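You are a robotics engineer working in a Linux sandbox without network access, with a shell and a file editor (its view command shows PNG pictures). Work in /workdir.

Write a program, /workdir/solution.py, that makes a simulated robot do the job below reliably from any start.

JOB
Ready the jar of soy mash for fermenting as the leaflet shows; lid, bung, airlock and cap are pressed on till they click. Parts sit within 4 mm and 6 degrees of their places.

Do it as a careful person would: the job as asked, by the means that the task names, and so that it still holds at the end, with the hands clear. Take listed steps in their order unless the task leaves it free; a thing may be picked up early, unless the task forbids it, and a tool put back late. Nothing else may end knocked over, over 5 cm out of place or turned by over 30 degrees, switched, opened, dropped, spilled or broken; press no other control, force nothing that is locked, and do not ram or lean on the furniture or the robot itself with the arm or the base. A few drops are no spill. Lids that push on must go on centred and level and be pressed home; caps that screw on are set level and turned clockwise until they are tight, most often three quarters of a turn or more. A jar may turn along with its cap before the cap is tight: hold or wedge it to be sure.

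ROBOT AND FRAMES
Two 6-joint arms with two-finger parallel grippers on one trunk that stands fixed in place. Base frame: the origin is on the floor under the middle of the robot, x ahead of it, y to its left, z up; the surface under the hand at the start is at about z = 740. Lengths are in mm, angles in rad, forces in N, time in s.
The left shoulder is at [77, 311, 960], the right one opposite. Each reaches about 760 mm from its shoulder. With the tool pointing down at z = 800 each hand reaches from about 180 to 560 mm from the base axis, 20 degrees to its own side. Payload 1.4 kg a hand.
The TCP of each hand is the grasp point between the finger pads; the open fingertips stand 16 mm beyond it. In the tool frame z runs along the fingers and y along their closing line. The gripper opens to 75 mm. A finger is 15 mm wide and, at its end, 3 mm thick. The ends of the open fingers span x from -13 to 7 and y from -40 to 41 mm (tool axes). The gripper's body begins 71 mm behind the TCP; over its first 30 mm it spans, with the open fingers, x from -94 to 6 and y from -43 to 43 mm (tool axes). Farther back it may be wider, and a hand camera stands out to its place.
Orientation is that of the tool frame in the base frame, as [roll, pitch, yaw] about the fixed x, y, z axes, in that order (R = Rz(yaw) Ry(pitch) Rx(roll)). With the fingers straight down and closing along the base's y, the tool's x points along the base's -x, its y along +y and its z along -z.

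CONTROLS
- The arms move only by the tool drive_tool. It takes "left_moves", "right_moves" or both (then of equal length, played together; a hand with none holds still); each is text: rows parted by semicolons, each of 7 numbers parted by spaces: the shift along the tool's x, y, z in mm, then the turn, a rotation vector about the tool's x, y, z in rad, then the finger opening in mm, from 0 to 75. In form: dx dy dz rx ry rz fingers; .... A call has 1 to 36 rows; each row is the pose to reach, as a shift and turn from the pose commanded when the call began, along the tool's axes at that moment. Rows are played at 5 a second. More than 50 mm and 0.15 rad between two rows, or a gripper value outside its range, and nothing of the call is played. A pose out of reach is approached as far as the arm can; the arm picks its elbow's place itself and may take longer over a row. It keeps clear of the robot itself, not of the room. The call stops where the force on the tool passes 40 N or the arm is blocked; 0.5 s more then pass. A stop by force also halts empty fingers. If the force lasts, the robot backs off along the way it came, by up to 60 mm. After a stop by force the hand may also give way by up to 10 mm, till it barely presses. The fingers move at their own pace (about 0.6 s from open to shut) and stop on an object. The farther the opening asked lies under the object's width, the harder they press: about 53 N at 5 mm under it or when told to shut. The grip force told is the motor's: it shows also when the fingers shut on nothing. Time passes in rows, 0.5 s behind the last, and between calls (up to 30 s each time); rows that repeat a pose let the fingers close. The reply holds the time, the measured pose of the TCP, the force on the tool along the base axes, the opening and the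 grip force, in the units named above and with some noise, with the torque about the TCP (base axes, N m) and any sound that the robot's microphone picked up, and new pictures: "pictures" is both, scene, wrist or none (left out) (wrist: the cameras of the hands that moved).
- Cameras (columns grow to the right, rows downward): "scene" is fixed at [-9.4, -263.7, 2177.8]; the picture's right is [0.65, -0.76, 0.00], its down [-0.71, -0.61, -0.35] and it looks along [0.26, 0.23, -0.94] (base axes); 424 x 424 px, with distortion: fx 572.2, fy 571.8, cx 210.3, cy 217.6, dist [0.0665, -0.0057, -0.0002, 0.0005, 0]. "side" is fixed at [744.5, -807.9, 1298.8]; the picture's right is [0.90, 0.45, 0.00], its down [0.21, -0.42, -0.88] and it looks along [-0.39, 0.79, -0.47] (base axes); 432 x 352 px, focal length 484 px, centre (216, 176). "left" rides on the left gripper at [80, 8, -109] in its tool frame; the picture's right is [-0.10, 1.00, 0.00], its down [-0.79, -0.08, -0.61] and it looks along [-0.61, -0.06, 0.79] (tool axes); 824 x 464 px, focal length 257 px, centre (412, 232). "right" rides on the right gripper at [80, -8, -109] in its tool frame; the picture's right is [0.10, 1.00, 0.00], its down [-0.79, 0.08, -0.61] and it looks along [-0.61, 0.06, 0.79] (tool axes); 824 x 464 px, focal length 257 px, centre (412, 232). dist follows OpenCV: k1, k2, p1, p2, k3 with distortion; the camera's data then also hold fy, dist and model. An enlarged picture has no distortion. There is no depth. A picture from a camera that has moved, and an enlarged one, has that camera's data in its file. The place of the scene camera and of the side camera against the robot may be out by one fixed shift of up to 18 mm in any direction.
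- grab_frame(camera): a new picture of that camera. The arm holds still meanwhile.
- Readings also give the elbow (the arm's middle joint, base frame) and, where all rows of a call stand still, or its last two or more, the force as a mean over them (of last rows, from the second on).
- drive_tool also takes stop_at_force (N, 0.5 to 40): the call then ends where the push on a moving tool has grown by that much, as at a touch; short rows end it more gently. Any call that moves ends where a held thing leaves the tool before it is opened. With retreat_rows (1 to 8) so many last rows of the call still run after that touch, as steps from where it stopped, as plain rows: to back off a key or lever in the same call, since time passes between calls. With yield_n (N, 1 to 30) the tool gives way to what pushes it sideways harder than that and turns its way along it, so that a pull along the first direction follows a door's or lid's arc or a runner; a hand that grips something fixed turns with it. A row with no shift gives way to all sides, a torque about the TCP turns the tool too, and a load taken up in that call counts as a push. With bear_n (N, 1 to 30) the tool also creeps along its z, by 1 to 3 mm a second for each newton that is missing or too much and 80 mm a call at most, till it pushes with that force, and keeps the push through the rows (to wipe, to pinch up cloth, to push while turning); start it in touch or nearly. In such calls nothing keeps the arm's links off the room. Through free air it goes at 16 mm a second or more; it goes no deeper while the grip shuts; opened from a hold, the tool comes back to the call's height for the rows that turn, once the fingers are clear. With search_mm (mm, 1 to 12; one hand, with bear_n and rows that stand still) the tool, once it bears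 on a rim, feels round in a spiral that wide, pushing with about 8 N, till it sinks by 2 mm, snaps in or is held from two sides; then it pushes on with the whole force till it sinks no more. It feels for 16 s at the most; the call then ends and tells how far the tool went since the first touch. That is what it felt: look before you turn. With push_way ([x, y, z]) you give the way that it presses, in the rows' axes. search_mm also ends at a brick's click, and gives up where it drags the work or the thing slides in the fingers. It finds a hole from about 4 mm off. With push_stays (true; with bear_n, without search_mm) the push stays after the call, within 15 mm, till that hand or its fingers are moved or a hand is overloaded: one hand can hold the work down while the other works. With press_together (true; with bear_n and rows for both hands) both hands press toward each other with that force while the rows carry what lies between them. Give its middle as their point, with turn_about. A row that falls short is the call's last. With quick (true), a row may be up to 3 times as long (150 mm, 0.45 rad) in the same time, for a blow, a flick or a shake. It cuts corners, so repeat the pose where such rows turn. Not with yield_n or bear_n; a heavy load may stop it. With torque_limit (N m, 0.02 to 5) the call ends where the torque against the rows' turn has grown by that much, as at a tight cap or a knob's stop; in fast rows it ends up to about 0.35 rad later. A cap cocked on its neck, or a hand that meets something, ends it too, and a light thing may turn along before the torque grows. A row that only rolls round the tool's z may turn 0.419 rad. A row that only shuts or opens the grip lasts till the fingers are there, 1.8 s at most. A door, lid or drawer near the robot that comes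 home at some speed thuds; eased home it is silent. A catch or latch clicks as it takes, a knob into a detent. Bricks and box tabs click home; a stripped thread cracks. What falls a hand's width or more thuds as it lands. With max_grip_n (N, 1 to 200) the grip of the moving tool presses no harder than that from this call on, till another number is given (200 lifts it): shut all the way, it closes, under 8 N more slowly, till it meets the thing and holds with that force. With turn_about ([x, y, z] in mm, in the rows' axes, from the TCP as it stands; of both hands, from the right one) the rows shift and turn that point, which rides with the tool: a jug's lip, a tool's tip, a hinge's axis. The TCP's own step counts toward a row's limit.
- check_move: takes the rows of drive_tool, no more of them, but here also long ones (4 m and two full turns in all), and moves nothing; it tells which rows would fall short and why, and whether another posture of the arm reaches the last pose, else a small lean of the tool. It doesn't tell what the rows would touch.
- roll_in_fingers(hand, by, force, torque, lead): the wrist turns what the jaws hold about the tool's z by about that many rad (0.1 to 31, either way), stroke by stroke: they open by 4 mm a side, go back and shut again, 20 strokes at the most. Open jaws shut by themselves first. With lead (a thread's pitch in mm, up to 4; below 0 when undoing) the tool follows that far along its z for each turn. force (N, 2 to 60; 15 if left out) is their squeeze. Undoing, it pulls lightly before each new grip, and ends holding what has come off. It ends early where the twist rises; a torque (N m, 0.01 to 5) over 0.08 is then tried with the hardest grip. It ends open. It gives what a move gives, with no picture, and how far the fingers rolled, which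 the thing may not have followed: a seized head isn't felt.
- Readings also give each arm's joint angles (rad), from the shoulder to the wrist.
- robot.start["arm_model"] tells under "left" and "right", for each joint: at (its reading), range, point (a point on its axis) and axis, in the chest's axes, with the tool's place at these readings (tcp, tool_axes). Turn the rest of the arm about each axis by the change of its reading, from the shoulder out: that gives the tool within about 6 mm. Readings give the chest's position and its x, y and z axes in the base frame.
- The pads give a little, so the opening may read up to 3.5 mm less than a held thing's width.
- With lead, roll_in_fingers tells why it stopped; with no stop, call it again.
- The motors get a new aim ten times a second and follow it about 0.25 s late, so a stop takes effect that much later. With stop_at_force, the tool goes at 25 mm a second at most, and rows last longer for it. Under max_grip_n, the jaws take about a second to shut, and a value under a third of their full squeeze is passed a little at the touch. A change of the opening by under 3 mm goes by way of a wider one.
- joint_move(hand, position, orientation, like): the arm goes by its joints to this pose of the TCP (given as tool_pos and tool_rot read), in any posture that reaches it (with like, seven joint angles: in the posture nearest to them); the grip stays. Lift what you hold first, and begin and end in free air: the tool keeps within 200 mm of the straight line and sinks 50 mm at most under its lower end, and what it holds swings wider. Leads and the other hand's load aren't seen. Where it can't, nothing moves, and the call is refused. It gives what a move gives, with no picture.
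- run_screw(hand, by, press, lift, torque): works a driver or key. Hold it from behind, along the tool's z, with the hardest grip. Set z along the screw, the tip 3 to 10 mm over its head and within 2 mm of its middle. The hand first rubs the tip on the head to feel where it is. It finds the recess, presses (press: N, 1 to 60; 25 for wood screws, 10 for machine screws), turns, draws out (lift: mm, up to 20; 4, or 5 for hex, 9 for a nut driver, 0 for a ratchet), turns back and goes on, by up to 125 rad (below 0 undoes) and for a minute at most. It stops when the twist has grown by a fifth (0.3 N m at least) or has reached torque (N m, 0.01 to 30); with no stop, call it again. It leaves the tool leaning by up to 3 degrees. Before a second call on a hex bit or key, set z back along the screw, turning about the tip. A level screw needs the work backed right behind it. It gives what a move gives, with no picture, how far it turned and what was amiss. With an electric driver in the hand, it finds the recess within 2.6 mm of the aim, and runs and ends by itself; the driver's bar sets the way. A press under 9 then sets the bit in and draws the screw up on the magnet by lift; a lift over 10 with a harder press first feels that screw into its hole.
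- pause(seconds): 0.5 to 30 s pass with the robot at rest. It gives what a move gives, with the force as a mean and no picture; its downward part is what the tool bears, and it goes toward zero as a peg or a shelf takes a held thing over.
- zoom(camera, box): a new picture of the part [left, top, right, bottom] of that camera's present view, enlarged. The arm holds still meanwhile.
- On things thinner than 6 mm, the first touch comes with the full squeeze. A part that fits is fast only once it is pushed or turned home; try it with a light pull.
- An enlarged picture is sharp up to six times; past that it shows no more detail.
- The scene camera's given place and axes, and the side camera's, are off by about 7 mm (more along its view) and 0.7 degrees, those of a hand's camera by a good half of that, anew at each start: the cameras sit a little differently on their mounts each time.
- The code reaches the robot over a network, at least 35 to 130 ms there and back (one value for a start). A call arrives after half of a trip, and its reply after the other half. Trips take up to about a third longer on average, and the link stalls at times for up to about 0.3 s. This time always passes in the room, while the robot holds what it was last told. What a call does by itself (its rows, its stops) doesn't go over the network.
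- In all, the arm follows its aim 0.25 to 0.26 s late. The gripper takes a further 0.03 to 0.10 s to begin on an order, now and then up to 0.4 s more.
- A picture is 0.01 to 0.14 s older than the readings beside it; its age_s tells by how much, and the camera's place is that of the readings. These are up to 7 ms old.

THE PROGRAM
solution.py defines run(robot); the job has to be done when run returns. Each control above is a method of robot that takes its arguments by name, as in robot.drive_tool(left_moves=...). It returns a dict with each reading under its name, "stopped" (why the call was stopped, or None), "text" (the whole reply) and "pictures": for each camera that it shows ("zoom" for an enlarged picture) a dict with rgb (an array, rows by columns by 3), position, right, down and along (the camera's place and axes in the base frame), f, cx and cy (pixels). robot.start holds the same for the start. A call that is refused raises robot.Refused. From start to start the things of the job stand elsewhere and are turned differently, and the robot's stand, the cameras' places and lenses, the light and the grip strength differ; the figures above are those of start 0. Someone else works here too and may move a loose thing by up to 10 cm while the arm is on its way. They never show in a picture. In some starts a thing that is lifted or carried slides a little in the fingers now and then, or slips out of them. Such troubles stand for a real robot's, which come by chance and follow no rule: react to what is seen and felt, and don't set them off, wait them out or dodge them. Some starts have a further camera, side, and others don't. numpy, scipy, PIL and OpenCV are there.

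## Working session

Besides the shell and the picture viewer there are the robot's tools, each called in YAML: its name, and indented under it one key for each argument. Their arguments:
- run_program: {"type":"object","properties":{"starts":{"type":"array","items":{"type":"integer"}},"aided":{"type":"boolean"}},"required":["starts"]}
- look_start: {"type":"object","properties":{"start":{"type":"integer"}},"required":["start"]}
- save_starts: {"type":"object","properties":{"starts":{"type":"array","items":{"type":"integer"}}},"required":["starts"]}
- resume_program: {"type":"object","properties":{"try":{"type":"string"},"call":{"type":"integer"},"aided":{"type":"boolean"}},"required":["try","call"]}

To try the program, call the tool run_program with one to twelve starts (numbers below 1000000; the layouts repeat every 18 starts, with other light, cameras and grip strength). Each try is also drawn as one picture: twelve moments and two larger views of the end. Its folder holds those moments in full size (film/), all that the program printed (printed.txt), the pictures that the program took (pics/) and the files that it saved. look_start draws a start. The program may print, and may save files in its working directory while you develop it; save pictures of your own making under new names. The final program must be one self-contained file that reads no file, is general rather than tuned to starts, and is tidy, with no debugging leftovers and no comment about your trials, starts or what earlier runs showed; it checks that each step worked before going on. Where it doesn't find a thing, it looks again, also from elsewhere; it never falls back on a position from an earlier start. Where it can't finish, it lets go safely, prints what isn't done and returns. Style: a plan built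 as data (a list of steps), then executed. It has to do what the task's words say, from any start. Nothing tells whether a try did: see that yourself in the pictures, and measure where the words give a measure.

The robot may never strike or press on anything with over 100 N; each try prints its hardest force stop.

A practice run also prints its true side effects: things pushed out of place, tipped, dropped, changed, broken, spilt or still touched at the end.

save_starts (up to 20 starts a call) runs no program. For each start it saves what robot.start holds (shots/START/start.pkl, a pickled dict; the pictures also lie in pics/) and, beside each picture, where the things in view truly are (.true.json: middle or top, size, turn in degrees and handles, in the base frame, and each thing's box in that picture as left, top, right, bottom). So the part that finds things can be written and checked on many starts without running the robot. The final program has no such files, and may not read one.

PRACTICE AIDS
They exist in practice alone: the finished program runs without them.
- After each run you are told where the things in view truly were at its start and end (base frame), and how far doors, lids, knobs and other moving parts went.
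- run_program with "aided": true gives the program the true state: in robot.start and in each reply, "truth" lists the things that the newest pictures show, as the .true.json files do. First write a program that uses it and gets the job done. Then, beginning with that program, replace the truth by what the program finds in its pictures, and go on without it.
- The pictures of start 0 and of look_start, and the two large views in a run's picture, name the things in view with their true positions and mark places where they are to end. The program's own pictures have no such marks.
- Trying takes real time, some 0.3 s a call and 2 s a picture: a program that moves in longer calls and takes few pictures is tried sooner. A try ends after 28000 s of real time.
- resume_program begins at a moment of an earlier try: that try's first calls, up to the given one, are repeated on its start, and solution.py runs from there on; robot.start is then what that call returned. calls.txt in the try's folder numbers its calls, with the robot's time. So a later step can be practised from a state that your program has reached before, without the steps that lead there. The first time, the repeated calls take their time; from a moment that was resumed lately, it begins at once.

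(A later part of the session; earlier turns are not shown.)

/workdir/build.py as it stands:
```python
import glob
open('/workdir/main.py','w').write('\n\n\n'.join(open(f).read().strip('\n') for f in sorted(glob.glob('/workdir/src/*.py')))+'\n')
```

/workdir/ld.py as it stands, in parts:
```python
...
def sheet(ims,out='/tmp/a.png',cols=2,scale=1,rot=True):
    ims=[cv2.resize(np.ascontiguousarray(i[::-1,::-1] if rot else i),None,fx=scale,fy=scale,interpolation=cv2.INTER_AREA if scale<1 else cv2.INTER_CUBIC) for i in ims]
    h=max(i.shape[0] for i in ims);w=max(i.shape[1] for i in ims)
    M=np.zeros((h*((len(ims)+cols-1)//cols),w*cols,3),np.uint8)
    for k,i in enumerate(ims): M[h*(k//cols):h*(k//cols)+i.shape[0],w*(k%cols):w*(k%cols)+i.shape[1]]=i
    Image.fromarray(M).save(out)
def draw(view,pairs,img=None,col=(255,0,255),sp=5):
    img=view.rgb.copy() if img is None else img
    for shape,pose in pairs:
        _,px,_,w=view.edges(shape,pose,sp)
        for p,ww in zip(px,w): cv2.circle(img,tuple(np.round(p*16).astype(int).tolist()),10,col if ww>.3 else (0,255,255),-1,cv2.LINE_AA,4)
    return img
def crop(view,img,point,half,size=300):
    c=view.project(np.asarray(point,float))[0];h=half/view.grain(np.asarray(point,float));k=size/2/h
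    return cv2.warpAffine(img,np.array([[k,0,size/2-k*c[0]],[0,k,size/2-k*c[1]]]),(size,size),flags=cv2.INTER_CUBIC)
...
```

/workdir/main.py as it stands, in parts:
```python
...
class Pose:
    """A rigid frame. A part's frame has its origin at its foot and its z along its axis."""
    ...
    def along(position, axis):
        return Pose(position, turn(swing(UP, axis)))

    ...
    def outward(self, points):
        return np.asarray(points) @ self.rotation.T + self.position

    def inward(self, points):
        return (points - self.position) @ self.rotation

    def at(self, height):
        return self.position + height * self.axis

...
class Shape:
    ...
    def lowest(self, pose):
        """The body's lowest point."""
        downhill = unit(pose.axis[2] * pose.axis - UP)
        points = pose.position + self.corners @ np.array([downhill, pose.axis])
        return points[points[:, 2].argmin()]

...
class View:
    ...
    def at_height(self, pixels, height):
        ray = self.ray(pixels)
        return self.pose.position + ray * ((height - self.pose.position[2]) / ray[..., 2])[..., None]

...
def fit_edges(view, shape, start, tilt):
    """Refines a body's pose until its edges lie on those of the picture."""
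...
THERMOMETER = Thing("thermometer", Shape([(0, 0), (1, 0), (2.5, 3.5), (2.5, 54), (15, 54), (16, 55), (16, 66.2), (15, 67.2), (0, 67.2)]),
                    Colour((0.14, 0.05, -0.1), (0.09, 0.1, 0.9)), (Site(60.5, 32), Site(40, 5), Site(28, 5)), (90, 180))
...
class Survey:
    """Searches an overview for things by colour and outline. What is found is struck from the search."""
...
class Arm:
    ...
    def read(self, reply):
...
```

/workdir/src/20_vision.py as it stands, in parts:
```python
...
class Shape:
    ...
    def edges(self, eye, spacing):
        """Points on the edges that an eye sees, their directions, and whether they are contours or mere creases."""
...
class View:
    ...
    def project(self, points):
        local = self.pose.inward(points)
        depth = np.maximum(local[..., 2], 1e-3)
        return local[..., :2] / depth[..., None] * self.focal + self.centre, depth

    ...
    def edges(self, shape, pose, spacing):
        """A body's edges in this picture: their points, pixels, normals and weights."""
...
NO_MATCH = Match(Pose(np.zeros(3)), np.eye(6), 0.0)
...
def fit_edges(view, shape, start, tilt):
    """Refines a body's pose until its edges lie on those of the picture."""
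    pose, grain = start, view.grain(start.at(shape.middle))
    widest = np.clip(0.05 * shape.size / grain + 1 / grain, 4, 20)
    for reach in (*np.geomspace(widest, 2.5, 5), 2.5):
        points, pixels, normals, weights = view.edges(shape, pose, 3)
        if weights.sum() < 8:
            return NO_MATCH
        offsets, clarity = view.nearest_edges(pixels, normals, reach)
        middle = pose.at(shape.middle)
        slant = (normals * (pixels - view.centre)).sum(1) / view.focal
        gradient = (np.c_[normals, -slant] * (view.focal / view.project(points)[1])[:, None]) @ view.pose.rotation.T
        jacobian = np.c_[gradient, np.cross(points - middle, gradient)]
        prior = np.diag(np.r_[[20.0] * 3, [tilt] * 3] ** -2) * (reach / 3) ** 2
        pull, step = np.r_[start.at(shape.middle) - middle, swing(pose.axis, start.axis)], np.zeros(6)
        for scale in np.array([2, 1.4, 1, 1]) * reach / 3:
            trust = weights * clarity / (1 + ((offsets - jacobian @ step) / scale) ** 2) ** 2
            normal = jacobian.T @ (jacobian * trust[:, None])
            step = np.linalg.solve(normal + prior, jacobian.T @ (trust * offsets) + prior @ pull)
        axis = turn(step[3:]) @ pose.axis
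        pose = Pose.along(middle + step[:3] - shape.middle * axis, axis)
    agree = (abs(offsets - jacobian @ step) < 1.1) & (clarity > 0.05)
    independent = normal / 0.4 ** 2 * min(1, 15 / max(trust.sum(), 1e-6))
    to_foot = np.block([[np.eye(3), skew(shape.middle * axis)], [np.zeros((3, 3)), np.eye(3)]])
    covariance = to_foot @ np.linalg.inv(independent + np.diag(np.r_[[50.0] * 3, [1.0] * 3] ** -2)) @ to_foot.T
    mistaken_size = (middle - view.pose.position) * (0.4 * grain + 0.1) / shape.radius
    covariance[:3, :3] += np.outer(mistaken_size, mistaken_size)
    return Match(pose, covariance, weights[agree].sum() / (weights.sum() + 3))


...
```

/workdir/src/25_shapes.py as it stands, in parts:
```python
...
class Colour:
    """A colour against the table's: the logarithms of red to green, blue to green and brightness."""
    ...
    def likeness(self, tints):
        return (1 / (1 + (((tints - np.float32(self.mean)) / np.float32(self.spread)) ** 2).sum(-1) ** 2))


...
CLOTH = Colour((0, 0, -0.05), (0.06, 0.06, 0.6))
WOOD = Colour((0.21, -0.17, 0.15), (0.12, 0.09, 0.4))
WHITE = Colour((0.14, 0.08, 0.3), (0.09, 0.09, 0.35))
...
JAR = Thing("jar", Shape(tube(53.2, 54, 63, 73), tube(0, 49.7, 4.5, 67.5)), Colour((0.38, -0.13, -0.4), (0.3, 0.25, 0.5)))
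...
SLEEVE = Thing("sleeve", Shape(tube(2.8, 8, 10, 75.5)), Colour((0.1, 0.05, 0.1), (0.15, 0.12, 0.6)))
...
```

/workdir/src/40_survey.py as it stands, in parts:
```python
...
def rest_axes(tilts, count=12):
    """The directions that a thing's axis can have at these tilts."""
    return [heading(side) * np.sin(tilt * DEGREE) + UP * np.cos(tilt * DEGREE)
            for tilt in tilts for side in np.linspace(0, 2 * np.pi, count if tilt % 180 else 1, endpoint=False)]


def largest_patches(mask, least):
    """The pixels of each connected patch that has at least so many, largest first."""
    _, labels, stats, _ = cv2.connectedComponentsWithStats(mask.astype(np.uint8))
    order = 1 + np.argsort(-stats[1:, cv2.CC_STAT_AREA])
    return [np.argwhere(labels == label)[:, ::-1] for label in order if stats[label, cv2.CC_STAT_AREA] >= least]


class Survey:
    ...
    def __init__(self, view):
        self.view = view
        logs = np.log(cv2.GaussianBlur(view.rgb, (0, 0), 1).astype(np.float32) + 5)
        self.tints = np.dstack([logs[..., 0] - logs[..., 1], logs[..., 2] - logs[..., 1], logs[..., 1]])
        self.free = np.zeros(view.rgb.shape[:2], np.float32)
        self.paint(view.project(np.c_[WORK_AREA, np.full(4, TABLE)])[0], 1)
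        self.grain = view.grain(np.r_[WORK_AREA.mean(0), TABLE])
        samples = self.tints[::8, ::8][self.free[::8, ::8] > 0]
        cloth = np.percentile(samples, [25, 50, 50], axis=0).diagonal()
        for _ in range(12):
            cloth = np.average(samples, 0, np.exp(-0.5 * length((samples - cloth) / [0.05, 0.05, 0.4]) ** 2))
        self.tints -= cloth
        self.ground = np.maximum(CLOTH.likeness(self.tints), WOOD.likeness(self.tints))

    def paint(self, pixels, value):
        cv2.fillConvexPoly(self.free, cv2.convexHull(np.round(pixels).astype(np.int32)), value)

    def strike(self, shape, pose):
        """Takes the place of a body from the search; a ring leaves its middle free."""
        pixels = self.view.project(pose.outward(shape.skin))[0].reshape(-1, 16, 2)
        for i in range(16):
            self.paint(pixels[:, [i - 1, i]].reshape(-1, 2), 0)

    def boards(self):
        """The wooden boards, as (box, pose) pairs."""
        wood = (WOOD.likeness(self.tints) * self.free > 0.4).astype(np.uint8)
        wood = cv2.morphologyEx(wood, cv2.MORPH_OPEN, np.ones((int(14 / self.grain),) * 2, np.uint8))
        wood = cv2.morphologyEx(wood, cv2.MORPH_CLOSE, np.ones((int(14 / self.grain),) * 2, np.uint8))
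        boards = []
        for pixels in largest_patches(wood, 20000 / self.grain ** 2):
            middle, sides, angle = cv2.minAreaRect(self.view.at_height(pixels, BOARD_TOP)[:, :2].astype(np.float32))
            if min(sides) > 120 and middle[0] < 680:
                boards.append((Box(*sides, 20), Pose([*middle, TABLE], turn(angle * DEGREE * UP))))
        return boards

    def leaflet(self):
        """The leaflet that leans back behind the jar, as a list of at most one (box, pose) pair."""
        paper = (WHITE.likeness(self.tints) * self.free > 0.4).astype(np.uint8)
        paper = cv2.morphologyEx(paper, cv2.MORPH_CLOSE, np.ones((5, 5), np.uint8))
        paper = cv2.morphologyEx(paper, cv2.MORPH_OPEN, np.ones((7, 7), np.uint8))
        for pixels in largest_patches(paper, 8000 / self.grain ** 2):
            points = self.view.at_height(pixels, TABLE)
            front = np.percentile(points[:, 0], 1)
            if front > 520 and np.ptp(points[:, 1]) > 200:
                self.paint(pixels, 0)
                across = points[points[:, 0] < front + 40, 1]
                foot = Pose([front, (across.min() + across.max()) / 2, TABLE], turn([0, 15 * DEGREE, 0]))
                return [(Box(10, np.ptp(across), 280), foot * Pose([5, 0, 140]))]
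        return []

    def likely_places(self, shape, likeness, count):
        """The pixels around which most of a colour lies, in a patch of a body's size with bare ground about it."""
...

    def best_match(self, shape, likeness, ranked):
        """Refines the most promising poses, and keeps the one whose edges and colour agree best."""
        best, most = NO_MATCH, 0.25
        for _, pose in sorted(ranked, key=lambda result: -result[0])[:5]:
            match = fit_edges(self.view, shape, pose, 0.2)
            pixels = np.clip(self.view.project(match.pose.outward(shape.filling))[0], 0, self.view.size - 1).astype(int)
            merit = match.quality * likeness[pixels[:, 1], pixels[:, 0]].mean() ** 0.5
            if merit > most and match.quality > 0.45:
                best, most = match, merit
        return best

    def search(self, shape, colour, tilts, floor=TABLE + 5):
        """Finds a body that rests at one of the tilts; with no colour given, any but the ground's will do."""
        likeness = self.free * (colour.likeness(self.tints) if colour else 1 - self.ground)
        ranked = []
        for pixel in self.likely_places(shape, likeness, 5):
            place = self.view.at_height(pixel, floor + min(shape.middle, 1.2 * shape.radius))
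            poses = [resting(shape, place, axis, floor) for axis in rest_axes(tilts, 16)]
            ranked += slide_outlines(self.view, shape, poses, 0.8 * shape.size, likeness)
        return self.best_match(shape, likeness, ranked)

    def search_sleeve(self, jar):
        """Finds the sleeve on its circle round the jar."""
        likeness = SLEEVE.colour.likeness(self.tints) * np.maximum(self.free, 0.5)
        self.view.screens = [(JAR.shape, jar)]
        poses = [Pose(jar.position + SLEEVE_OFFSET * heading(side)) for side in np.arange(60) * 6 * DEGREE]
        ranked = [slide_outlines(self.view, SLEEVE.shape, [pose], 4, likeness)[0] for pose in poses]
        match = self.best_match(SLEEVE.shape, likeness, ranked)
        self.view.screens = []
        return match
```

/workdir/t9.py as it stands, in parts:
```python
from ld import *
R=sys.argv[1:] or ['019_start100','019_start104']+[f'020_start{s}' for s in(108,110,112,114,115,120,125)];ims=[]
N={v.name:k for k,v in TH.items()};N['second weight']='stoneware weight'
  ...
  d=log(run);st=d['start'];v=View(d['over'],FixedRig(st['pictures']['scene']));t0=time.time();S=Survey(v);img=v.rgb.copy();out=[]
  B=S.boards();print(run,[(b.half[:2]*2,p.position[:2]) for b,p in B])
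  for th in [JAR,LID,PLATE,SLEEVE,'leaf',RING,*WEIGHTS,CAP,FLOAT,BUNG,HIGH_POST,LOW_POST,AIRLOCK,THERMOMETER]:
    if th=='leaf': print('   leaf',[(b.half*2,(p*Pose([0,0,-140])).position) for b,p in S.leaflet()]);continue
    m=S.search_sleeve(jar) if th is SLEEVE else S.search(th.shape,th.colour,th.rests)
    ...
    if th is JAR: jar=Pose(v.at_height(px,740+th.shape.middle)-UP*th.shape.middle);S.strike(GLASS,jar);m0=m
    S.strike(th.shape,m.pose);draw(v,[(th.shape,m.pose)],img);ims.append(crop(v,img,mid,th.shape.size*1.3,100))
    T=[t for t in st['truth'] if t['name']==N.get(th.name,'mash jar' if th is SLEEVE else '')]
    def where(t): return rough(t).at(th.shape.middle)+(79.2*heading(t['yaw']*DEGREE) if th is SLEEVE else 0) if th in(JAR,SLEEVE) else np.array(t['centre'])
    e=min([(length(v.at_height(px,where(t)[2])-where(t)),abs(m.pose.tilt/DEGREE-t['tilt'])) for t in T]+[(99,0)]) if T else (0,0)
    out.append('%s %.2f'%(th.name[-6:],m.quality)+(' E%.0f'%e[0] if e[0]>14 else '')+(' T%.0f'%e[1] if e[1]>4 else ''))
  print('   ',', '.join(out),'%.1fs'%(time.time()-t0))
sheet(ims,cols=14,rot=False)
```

View /tmp/b.png

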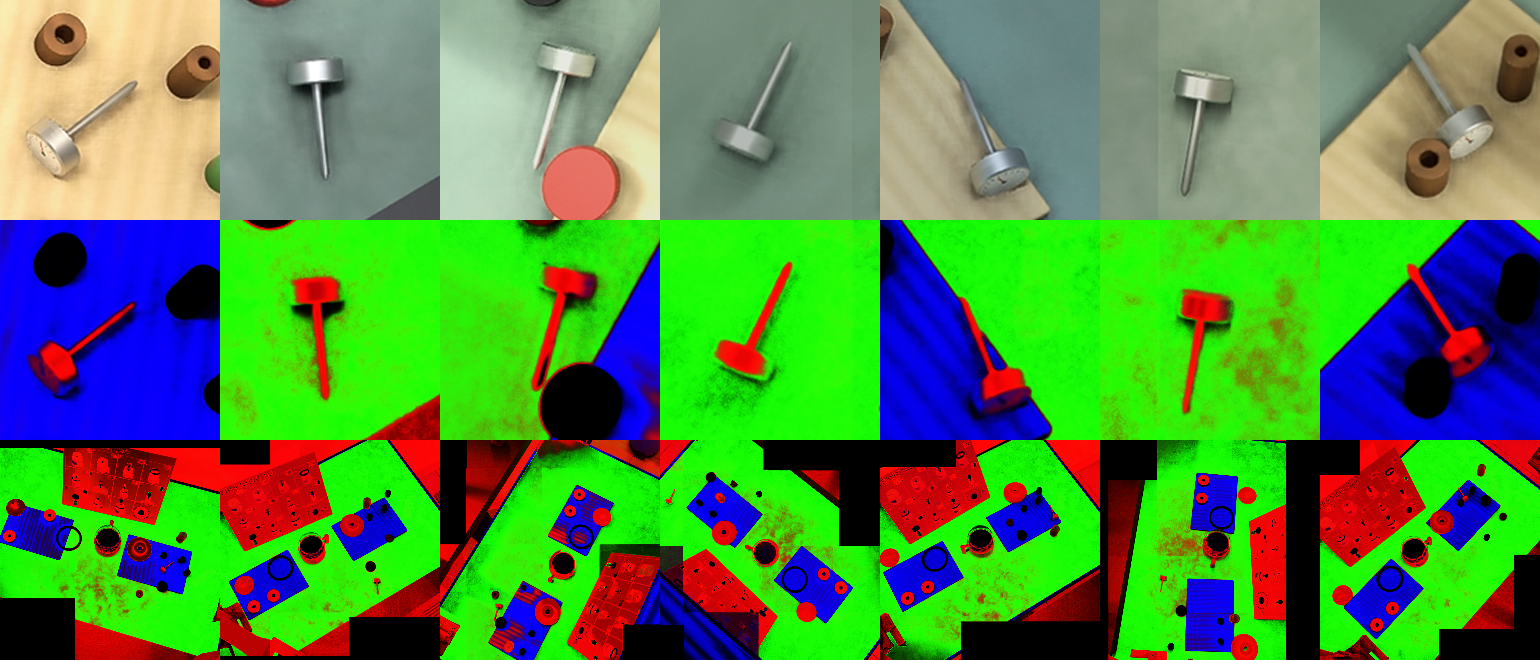

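```bash
cd /workdir; python3 - <<'E'
s=open('src/25_shapes.py').read()
s=s.replace("WOOD = Colour((0.21, -0.17, 0.15), (0.12, 0.09, 0.4))","WOOD = Colour((0.19, -0.14, 0.15), (0.14, 0.12, 0.4))")
open('src/25_shapes.py','w').write(s)
s=open('src/40_survey.py').read()
s=s.replace('''        self.ground = np.maximum(CLOTH.likeness(self.tints), WOOD.likeness(self.tints))

    def paint(self, pixels, value):
        cv2.fillConvexPoly(self.free, cv2.convexHull(np.round(pixels).astype(np.int32)), value)
''','''        self.ground = np.maximum(CLOTH.likeness(self.tints), WOOD.likeness(self.tints))
        table = np.vstack(largest_patches(self.thick(CLOTH.likeness(self.tints) * self.free > 0.7, 15), 20000 / self.grain ** 2))
        self.free[:] = 0
        self.paint(table, 1)

    def paint(self, pixels, value):
        cv2.fillConvexPoly(self.free, cv2.convexHull(np.round(pixels).astype(np.int32)), value)

    def thick(self, mask, width):
        """The parts of a mask that are at least so many mm wide."""
        radius = width / 2 / self.grain
        core = cv2.distanceTransform(mask.astype(np.uint8), cv2.DIST_L2, 5) > radius
        return cv2.distanceTransform((~core).astype(np.uint8), cv2.DIST_L2, 5) <= radius + 1
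''')
s=s.replace('''            self.paint(pixels[:, [i - 1, i]].reshape(-1, 2), 0)
''','''            self.paint(pixels[:, [i - 1, i]].reshape(-1, 2), 0)
''')
a=s.index("        wood = (WOOD.likeness");b=s.index("        boards = []")
s=s[:a]+"        wood = self.thick(~self.thick(WOOD.likeness(self.tints) * self.free < 0.4, 9), 16)\n"+s[b:]
a=s.index("        paper = (WHITE");b=s.index("        for pixels in largest_patches(paper")
s=s[:a]+"        paper = self.thick(~self.thick(WHITE.likeness(self.tints) * self.free < 0.4, 4), 7)\n"+s[b:]
s=s.replace('''        likeness = self.free * (colour.likeness(self.tints) if colour else 1 - self.ground)
        ranked = []
        for pixel in self.likely_places(shape, likeness, 5):''','''        likeness = colour.likeness(self.tints) if colour else 1 - self.ground
        likeness *= self.free * np.where(self.thick(likeness > 0.2, 2.7 * shape.radius), 0.1, 1)
        ranked = []
        for pixel in self.likely_places(shape, likeness, 6):''')
s=s.replace("            merit = match.quality * likeness[pixels[:, 1], pixels[:, 0]].mean() ** 0.5","            merit = match.quality * likeness[pixels[:, 1], pixels[:, 0]].mean() ** 0.5 * (1.15 if match.pose.tilt < 0.5 else 1)")
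s=s.replace('''        self.view.screens = [(JAR.shape, jar)]
''','').replace('''        match = self.best_match(SLEEVE.shape, likeness, ranked)
        self.view.screens = []
        return match''','''        return self.best_match(SLEEVE.shape, likeness, ranked)''')
open('src/40_survey.py','w').write(s)
s=open('t9.py').read()
s=s.replace("    S.strike(th.shape,m.pose);draw(v,[(th.shape,m.pose)],img);","    S.strike(th.shape,m.pose);draw(v,[(th.shape,m.pose)],img);v.screens.append((th.shape,Pose.along(v.at_height(px,745+mid[2]-th.shape.lowest(m.pose)[2])-m.pose.axis*th.shape.middle,m.pose.axis)));")
s=s.replace("print(run,[(b.half[:2]*2,p.position[:2]) for b,p in B])","print(run,[(b.half[:2]*2).round() for b,p in B],end='')").replace("print('   leaf',[(b.half*2,(p*Pose([0,0,-140])).position) for b,p in S.leaflet()])","print('   leaf',[(round(b.half[1]*2),(p*Pose([0,0,-140])).position[:2].round()) for b,p in S.leaflet()])").replace("e[0]>14","e[0]>25")
s=s.replace("    out.append('%s %.2f'","    if 'post' in th.name: out.append(str([p.inward(v.at_height(px,750+th.shape.middle))[:2].round() for b,p in B if p.position[1]<0]))\n    out.append('%s %.2f'")
open('t9.py','w').write(s)
E
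python3 build.py; python3 t9.py
```

```text
019_start100 [array([281., 192.]), array([192., 280.])]   leaf [(437, array([637.,  72.]))]
    jar 0.73, lid 0.92,  plate 0.82, sleeve 0.83, g ring 0.98, weight 0.90, weight 0.85, cap 0.84 T4, float 0.75, bung 0.94, [array([  41., -101.])], h post 0.94, [array([ 42., -26.])], w post 0.94, irlock 0.95, ometer 0.85 10.1s
019_start104 [array([282., 192.]), array([282., 192.])]   leaf [(446, array([717.,  94.]))]
    jar 0.57 T6, lid 0.95,  plate 0.91, sleeve 0.92, g ring 0.97, weight 0.90, weight 0.88, cap 0.85, float 0.80, bung 0.93, [array([-101.,  -41.])], h post 0.93, [array([-26., -41.])], w post 0.91, irlock 0.73, ometer 0.81 10.2s
020_start108 [array([193., 284.]), array([285., 194.])]   leaf [(442, array([644.,  63.]))]
    jar 0.78, lid 0.93,  plate 0.85, sleeve 0.69, g ring 0.94, weight 0.90, weight 0.88, cap 0.85, float 0.85, bung 0.91, [array([  41., -102.])], h post 0.94, [array([ 42., -26.])], w post 0.94, irlock 0.91, ometer 0.62 T4 11.1s
020_start110 [array([191., 279.]), array([192., 281.])]   leaf [(433, array([641., 108.]))]
    jar 0.75, lid 0.89,  plate 0.89, sleeve 0.89, g ring 0.98, weight 0.83, weight 0.84, cap 0.90, float 0.90, bung 0.94, [array([  41., -100.])], h post 0.93, [array([ 42., -26.])], w post 0.94, irlock 0.92, ometer 0.60 T9 10.7s
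020_start112 [array([190., 280.]), array([278., 189.])]   leaf [(364, array([723., -48.]))]
    jar 0.68, lid 0.94,  plate 0.80, sleeve 0.78, g ring 0.96, weight 0.91, weight 0.89, cap 0.80, float 0.80, bung 0.89, [array([  40., -100.])], h post 0.92, [array([ 40., -25.])], w post 0.82, irlock 0.90, ometer 0.66 E99 10.9s
020_start114 [array([192., 283.]), array([192., 281.])]   leaf [(375, array([664., -51.]))]
    jar 0.78, lid 0.83,  plate 0.91, sleeve 0.74, g ring 0.94 T5, weight 0.78, weight 0.78, cap 0.64 T8, float 0.87, bung 0.81, [array([  41., -101.])], h post 0.93, [array([ 41., -26.])], w post 0.92, irlock 0.87, ometer 0.66 11.9s
020_start115 [array([279., 190.]), array([283., 192.])]   leaf [(434, array([697.,  79.]))]
    jar 0.70, lid 0.91,  plate 0.87, sleeve 0.81, g ring 0.98, weight 0.84, weight 0.78, cap 0.89, float 0.84, bung 0.94, [array([-100.,  -40.])], h post 0.94, [array([-26., -41.])], w post 0.93, irlock 0.92, ometer 0.69 10.7s
020_start120 [array([194., 285.]), array([282., 193.])]   leaf [(455, array([658., -43.]))]
    jar 0.81, lid 0.93,  plate 0.86, sleeve 0.90, g ring 0.98, weight 0.92, weight 0.91, cap 0.82 T9, float 0.84, bung 0.80, [array([  41., -101.])], h post 0.81, [array([ 41., -25.])], w post 0.83, irlock 0.89, ometer 0.72 T15 10.1s
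020_start125 [array([193., 281.]), array([194., 285.])]   leaf [(439, array([648.,  67.]))]
    jar 0.74, lid 0.88,  plate 0.87, sleeve 0.85, g ring 0.98, weight 0.85, weight 0.82, cap 0.86, float 0.81, bung 0.94, [array([  42., -102.])], h post 0.94, [array([ 42., -26.])], w post 0.90, irlock 0.91, ometer 0.57 E99 17.4s
```

```bash
cd /workdir; cat > t10.py <<'E'
import re
src=open('t9.py').read().replace("sheet(ims,cols=14,rot=False)","")
exec("from ld import *")
import main
ob=Survey.best_match;ol=Survey.likely_places;dbg=[]
def bm(self,shape,lk,ranked):
    if shape is THERMOMETER.shape:
        for sc,p in sorted(ranked,key=lambda r:-r[0])[:6]:
            m=fit_edges(self.view,shape,p,.2);print('%.3f'%sc,p.at(shape.middle).round(),p.axis,'%.2f'%m.quality,m.pose.axis)
            dbg.append(crop(self.view,draw(self.view,[(shape,m.pose)]),p.at(shape.middle),50,200))
    return ob(self,shape,lk,ranked)
def lp(self,shape,lk,n):
    r=ol(self,shape,lk,n)
    if shape is THERMOMETER.shape: print(self.view.at_height(r,750)[:,:2].round().tolist())
    return r
Survey.best_match=bm;Survey.likely_places=lp
exec(src);sheet(dbg,cols=6,rot=False)
E
python3 t10.py 020_start112 020_start125 | grep -v "jar 0"
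```

```text
020_start112 [array([190., 280.]), array([278., 189.])]   leaf [(364, array([723., -48.]))]
[[446.0, -228.0], [727.0, -288.0], [402.0, -311.0], [513.0, -185.0], [567.0, 106.0], [299.0, -459.0]]
0.364 [ 411. -332.  756.] [-0.38  0.92  0.  ] 0.62 [-0.33  0.94 -0.08]
0.285 [ 735. -281.  779.] [ 0.  0. -1.] 0.55 [-0.03  0.02 -1.  ]
0.227 [ 275. -460.  763.] [1. 0. 0.] 0.66 [1.   0.04 0.07]
0.220 [ 751. -296.  756.] [-0.92  0.38  0.  ] 0.40 [-0.93  0.37 -0.01]
0.207 [ 407. -331.  756.] [0. 1. 0.] 0.63 [-0.14  0.99 -0.07]
0.203 [ 749. -268.  762.] [-1.  0.  0.] 0.45 [-1.   -0.02 -0.01]
020_start125 [array([193., 281.]), array([194., 285.])]   leaf [(439, array([648.,  67.]))]
[[273.0, 120.0], [313.0, -13.0], [309.0, 254.0], [330.0, 160.0], [364.0, 165.0], [372.0, 73.0]]
0.075 [381. 164. 764.] [-0. -1.  0.] 0.57 [-0.   -1.    0.06]
0.048 [403. 165. 767.] [-1.  0.  0.] 0.31 [-0.99 -0.01 -0.15]
0.042 [349. 161. 764.] [1. 0. 0.] 0.26 [1.   0.   0.08]
0.041 [349. 161. 760.] [1. 0. 0.] 0.27 [1.   0.01 0.08]
0.038 [377. 164. 763.] [-0.38 -0.92 -0.  ] 0.27 [-0.34 -0.94 -0.02]
0.038 [381. 178. 762.] [0. 1. 0.] 0.57 [-0.02  1.    0.07]
```

View /tmp/a.png

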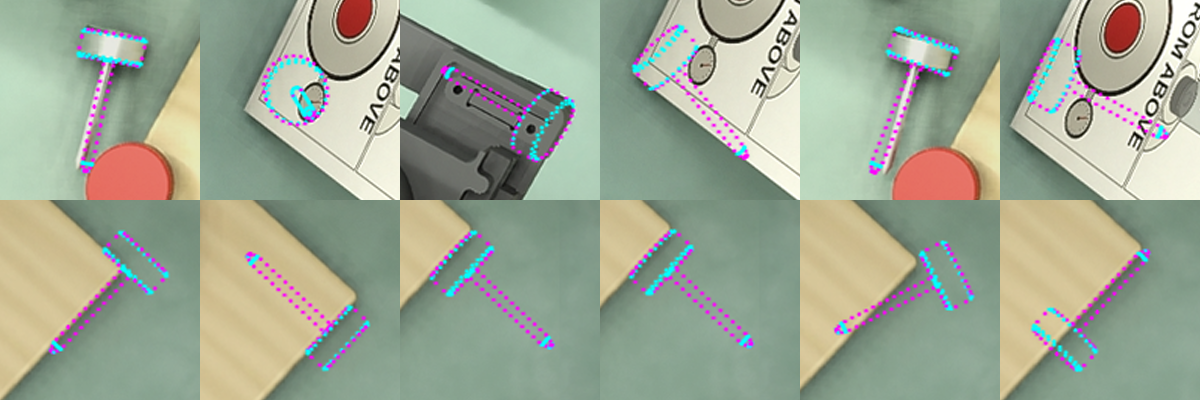

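```bash
cd /workdir; python3 - <<'E'
s=open('src/40_survey.py').read()
s=s.replace("likeness = colour.likeness(self.tints) if colour else 1 - self.ground","likeness = (1 - self.ground) * (colour.likeness(self.tints) if colour else 1)")
s=s.replace("rest_axes(tilts, 16)","rest_axes(tilts, int(shape.size))")
a=s.index("            pixels = np.clip(self.view.project(match.pose.outward(shape.filling))");b=s.index("            if merit > most")
s=s[:a]+'''            if match.quality < 0.4:
                continue
            inside = self.view.project(match.pose.outward(shape.filling))[0]
            _, rim, normals, _ = self.view.edges(shape, match.pose, 3)
            open_ground = np.maximum(*(self.mean_at(self.ground, rim + side * normals) for side in (4, -4)))
            merit = match.quality * np.sqrt(self.mean_at(likeness, inside) * open_ground) * (1.15 if match.pose.tilt < 0.5 else 1)
'''+s[b:]
s=s.replace("if merit > most and match.quality > 0.45:","if merit > most:").replace("best, most = NO_MATCH, 0.25","best, most = NO_MATCH, 0.15")
s=s.replace('''    def best_match(self''','''    def mean_at(self, picture, pixels):
        columns, rows = np.clip(np.round(pixels), 0, self.view.size - 1).astype(int).T
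        return picture[rows, columns].mean()

    def best_match(self''')
open('src/40_survey.py','w').write(s)
s=open('src/20_vision.py').read()
s=s.replace("agree = (abs(offsets - jacobian @ step) < 1.1) & (clarity > 0.05)","agree = (abs(offsets - jacobian @ step) < 1.1) * np.minimum(clarity / 0.15, 1)").replace("weights[agree].sum() / (weights.sum() + 3)","weights @ agree / (weights.sum() + 3)")
open('src/20_vision.py','w').write(s)
s=open('t9.py').read()
s=s.replace("    if 'post' in th.name","    if 0 and 'post' in th.name").replace("out.append('%s %.2f'%(th.name[-6:],m.quality)","out.append('%s %.2f/%.2f'%(th.name[-4:],m.quality,MER[-1])")
s=s.replace("R=sys.argv","""import inspect,textwrap,main;MER=main.MER=[]
exec(textwrap.dedent(inspect.getsource(Survey.best_match)).replace('    return best','    MER.append(most);return best'),main.__dict__);Survey.best_match=main.best_match
R=sys.argv""")
open('t9.py','w').write(s)
E
python3 build.py; python3 t9.py | grep jar
```

```text
    jar 0.79/0.44, lid 0.92/0.61, late 0.82/0.64, eeve 0.83/0.56, ring 0.98/0.57, ight 0.90/0.59, ight 0.85/0.49, cap 0.84/0.48 T4, loat 0.75/0.57, bung 0.94/0.56, post 0.94/0.41, post 0.94/0.62, lock 0.95/0.67, eter 0.85/0.41 13.3s
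    jar 0.56/0.27 T6, lid 0.95/0.65, late 0.91/0.76, eeve 0.92/0.53, ring 0.97/0.58, ight 0.90/0.60, ight 0.88/0.58, cap 0.85/0.60, loat 0.80/0.65, bung 0.93/0.56, post 0.93/0.43, post 0.91/0.60, lock 0.73/0.50, eter 0.81/0.42 13.3s
    jar 0.78/0.49, lid 0.93/0.56, late 0.85/0.62, eeve 0.52/0.47 E84 T7, ring 0.94/0.64, ight 0.90/0.64, ight 0.88/0.62, cap 0.85/0.65, loat 0.85/0.60, bung 0.91/0.67, post 0.94/0.49, post 0.94/0.64, lock 0.91/0.67, eter 0.72/0.40 14.5s
    jar 0.75/0.42, lid 0.89/0.56, late 0.89/0.70, eeve 0.89/0.67, ring 0.98/0.55, ight 0.83/0.54, ight 0.83/0.51, cap 0.90/0.76, loat 0.90/0.67, bung 0.94/0.47, post 0.93/0.39, post 0.94/0.57, lock 0.92/0.68, eter 0.66/0.34 T18 14.5s
    jar 0.68/0.45, lid 0.94/0.57, late 0.79/0.62, eeve 0.78/0.48, ring 0.96/0.59, ight 0.91/0.63, ight 0.89/0.63, cap 0.80/0.54, loat 0.80/0.42, bung 0.89/0.60, post 0.92/0.62, post 0.82/0.56, lock 0.90/0.47, eter 0.74/0.41 14.8s
    jar 0.79/0.51, lid 0.83/0.61, late 0.91/0.76, eeve 0.74/0.53, ring 0.94/0.68 T5, ight 0.78/0.60, ight 0.77/0.53, cap 0.64/0.46 T8, loat 0.87/0.76, bung 0.81/0.48, post 0.93/0.65, post 0.92/0.55, lock 0.87/0.62, eter 0.65/0.41 16.7s
    jar 0.70/0.43, lid 0.91/0.57, late 0.87/0.67, eeve 0.81/0.57, ring 0.98/0.56, ight 0.84/0.54, ight 0.78/0.51, cap 0.89/0.67, loat 0.84/0.51, bung 0.94/0.55, post 0.94/0.39, post 0.93/0.53, lock 0.92/0.64, eter 0.75/0.34 15.8s
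    jar 0.81/0.45, lid 0.93/0.72, late 0.86/0.71, eeve 0.90/0.60, ring 0.98/0.61, ight 0.92/0.65, ight 0.91/0.63, cap 0.82/0.49 T9, loat 0.84/0.63, bung 0.80/0.62, post 0.81/0.46, post 0.83/0.46, lock 0.89/0.66, eter 0.82/0.49 T4 14.7s
    jar 0.73/0.45, lid 0.88/0.57, late 0.87/0.73, eeve 0.85/0.64, ring 0.98/0.60, ight 0.85/0.54, ight 0.81/0.53, cap 0.86/0.48, loat 0.81/0.71, bung 0.94/0.61, post 0.94/0.38, post 0.90/0.50, lock 0.91/0.76, eter 0.84/0.32 15.1s
```

```bash
cd /workdir && ls && wc -l src/* && cat build.py
```

```text
__pycache__
ba.py
build.py
dev.py
dimfit.py
dims.py
fits004.pkl
kin.py
ld.py
load.py
main.py
mont.py
old
pics
plot.py
runs
shapes.py
shots
solution.py
src
start0
t1.py
t10.py
t2.py
t3.py
t4.py
t5.py
t6.py
t7.py
t8.py
t9.py
truths.py
vis.py
  183 src/10_geometry.py
  314 src/20_vision.py
   93 src/25_shapes.py
   66 src/30_cameras.py
   73 src/35_world.py
  157 src/40_survey.py
  129 src/50_arm.py
 1015 total
import glob
open('/workdir/main.py','w').write('\n\n\n'.join(open(f).read().strip('\n') for f in sorted(glob.glob('/workdir/src/*.py')))+'\n')
```

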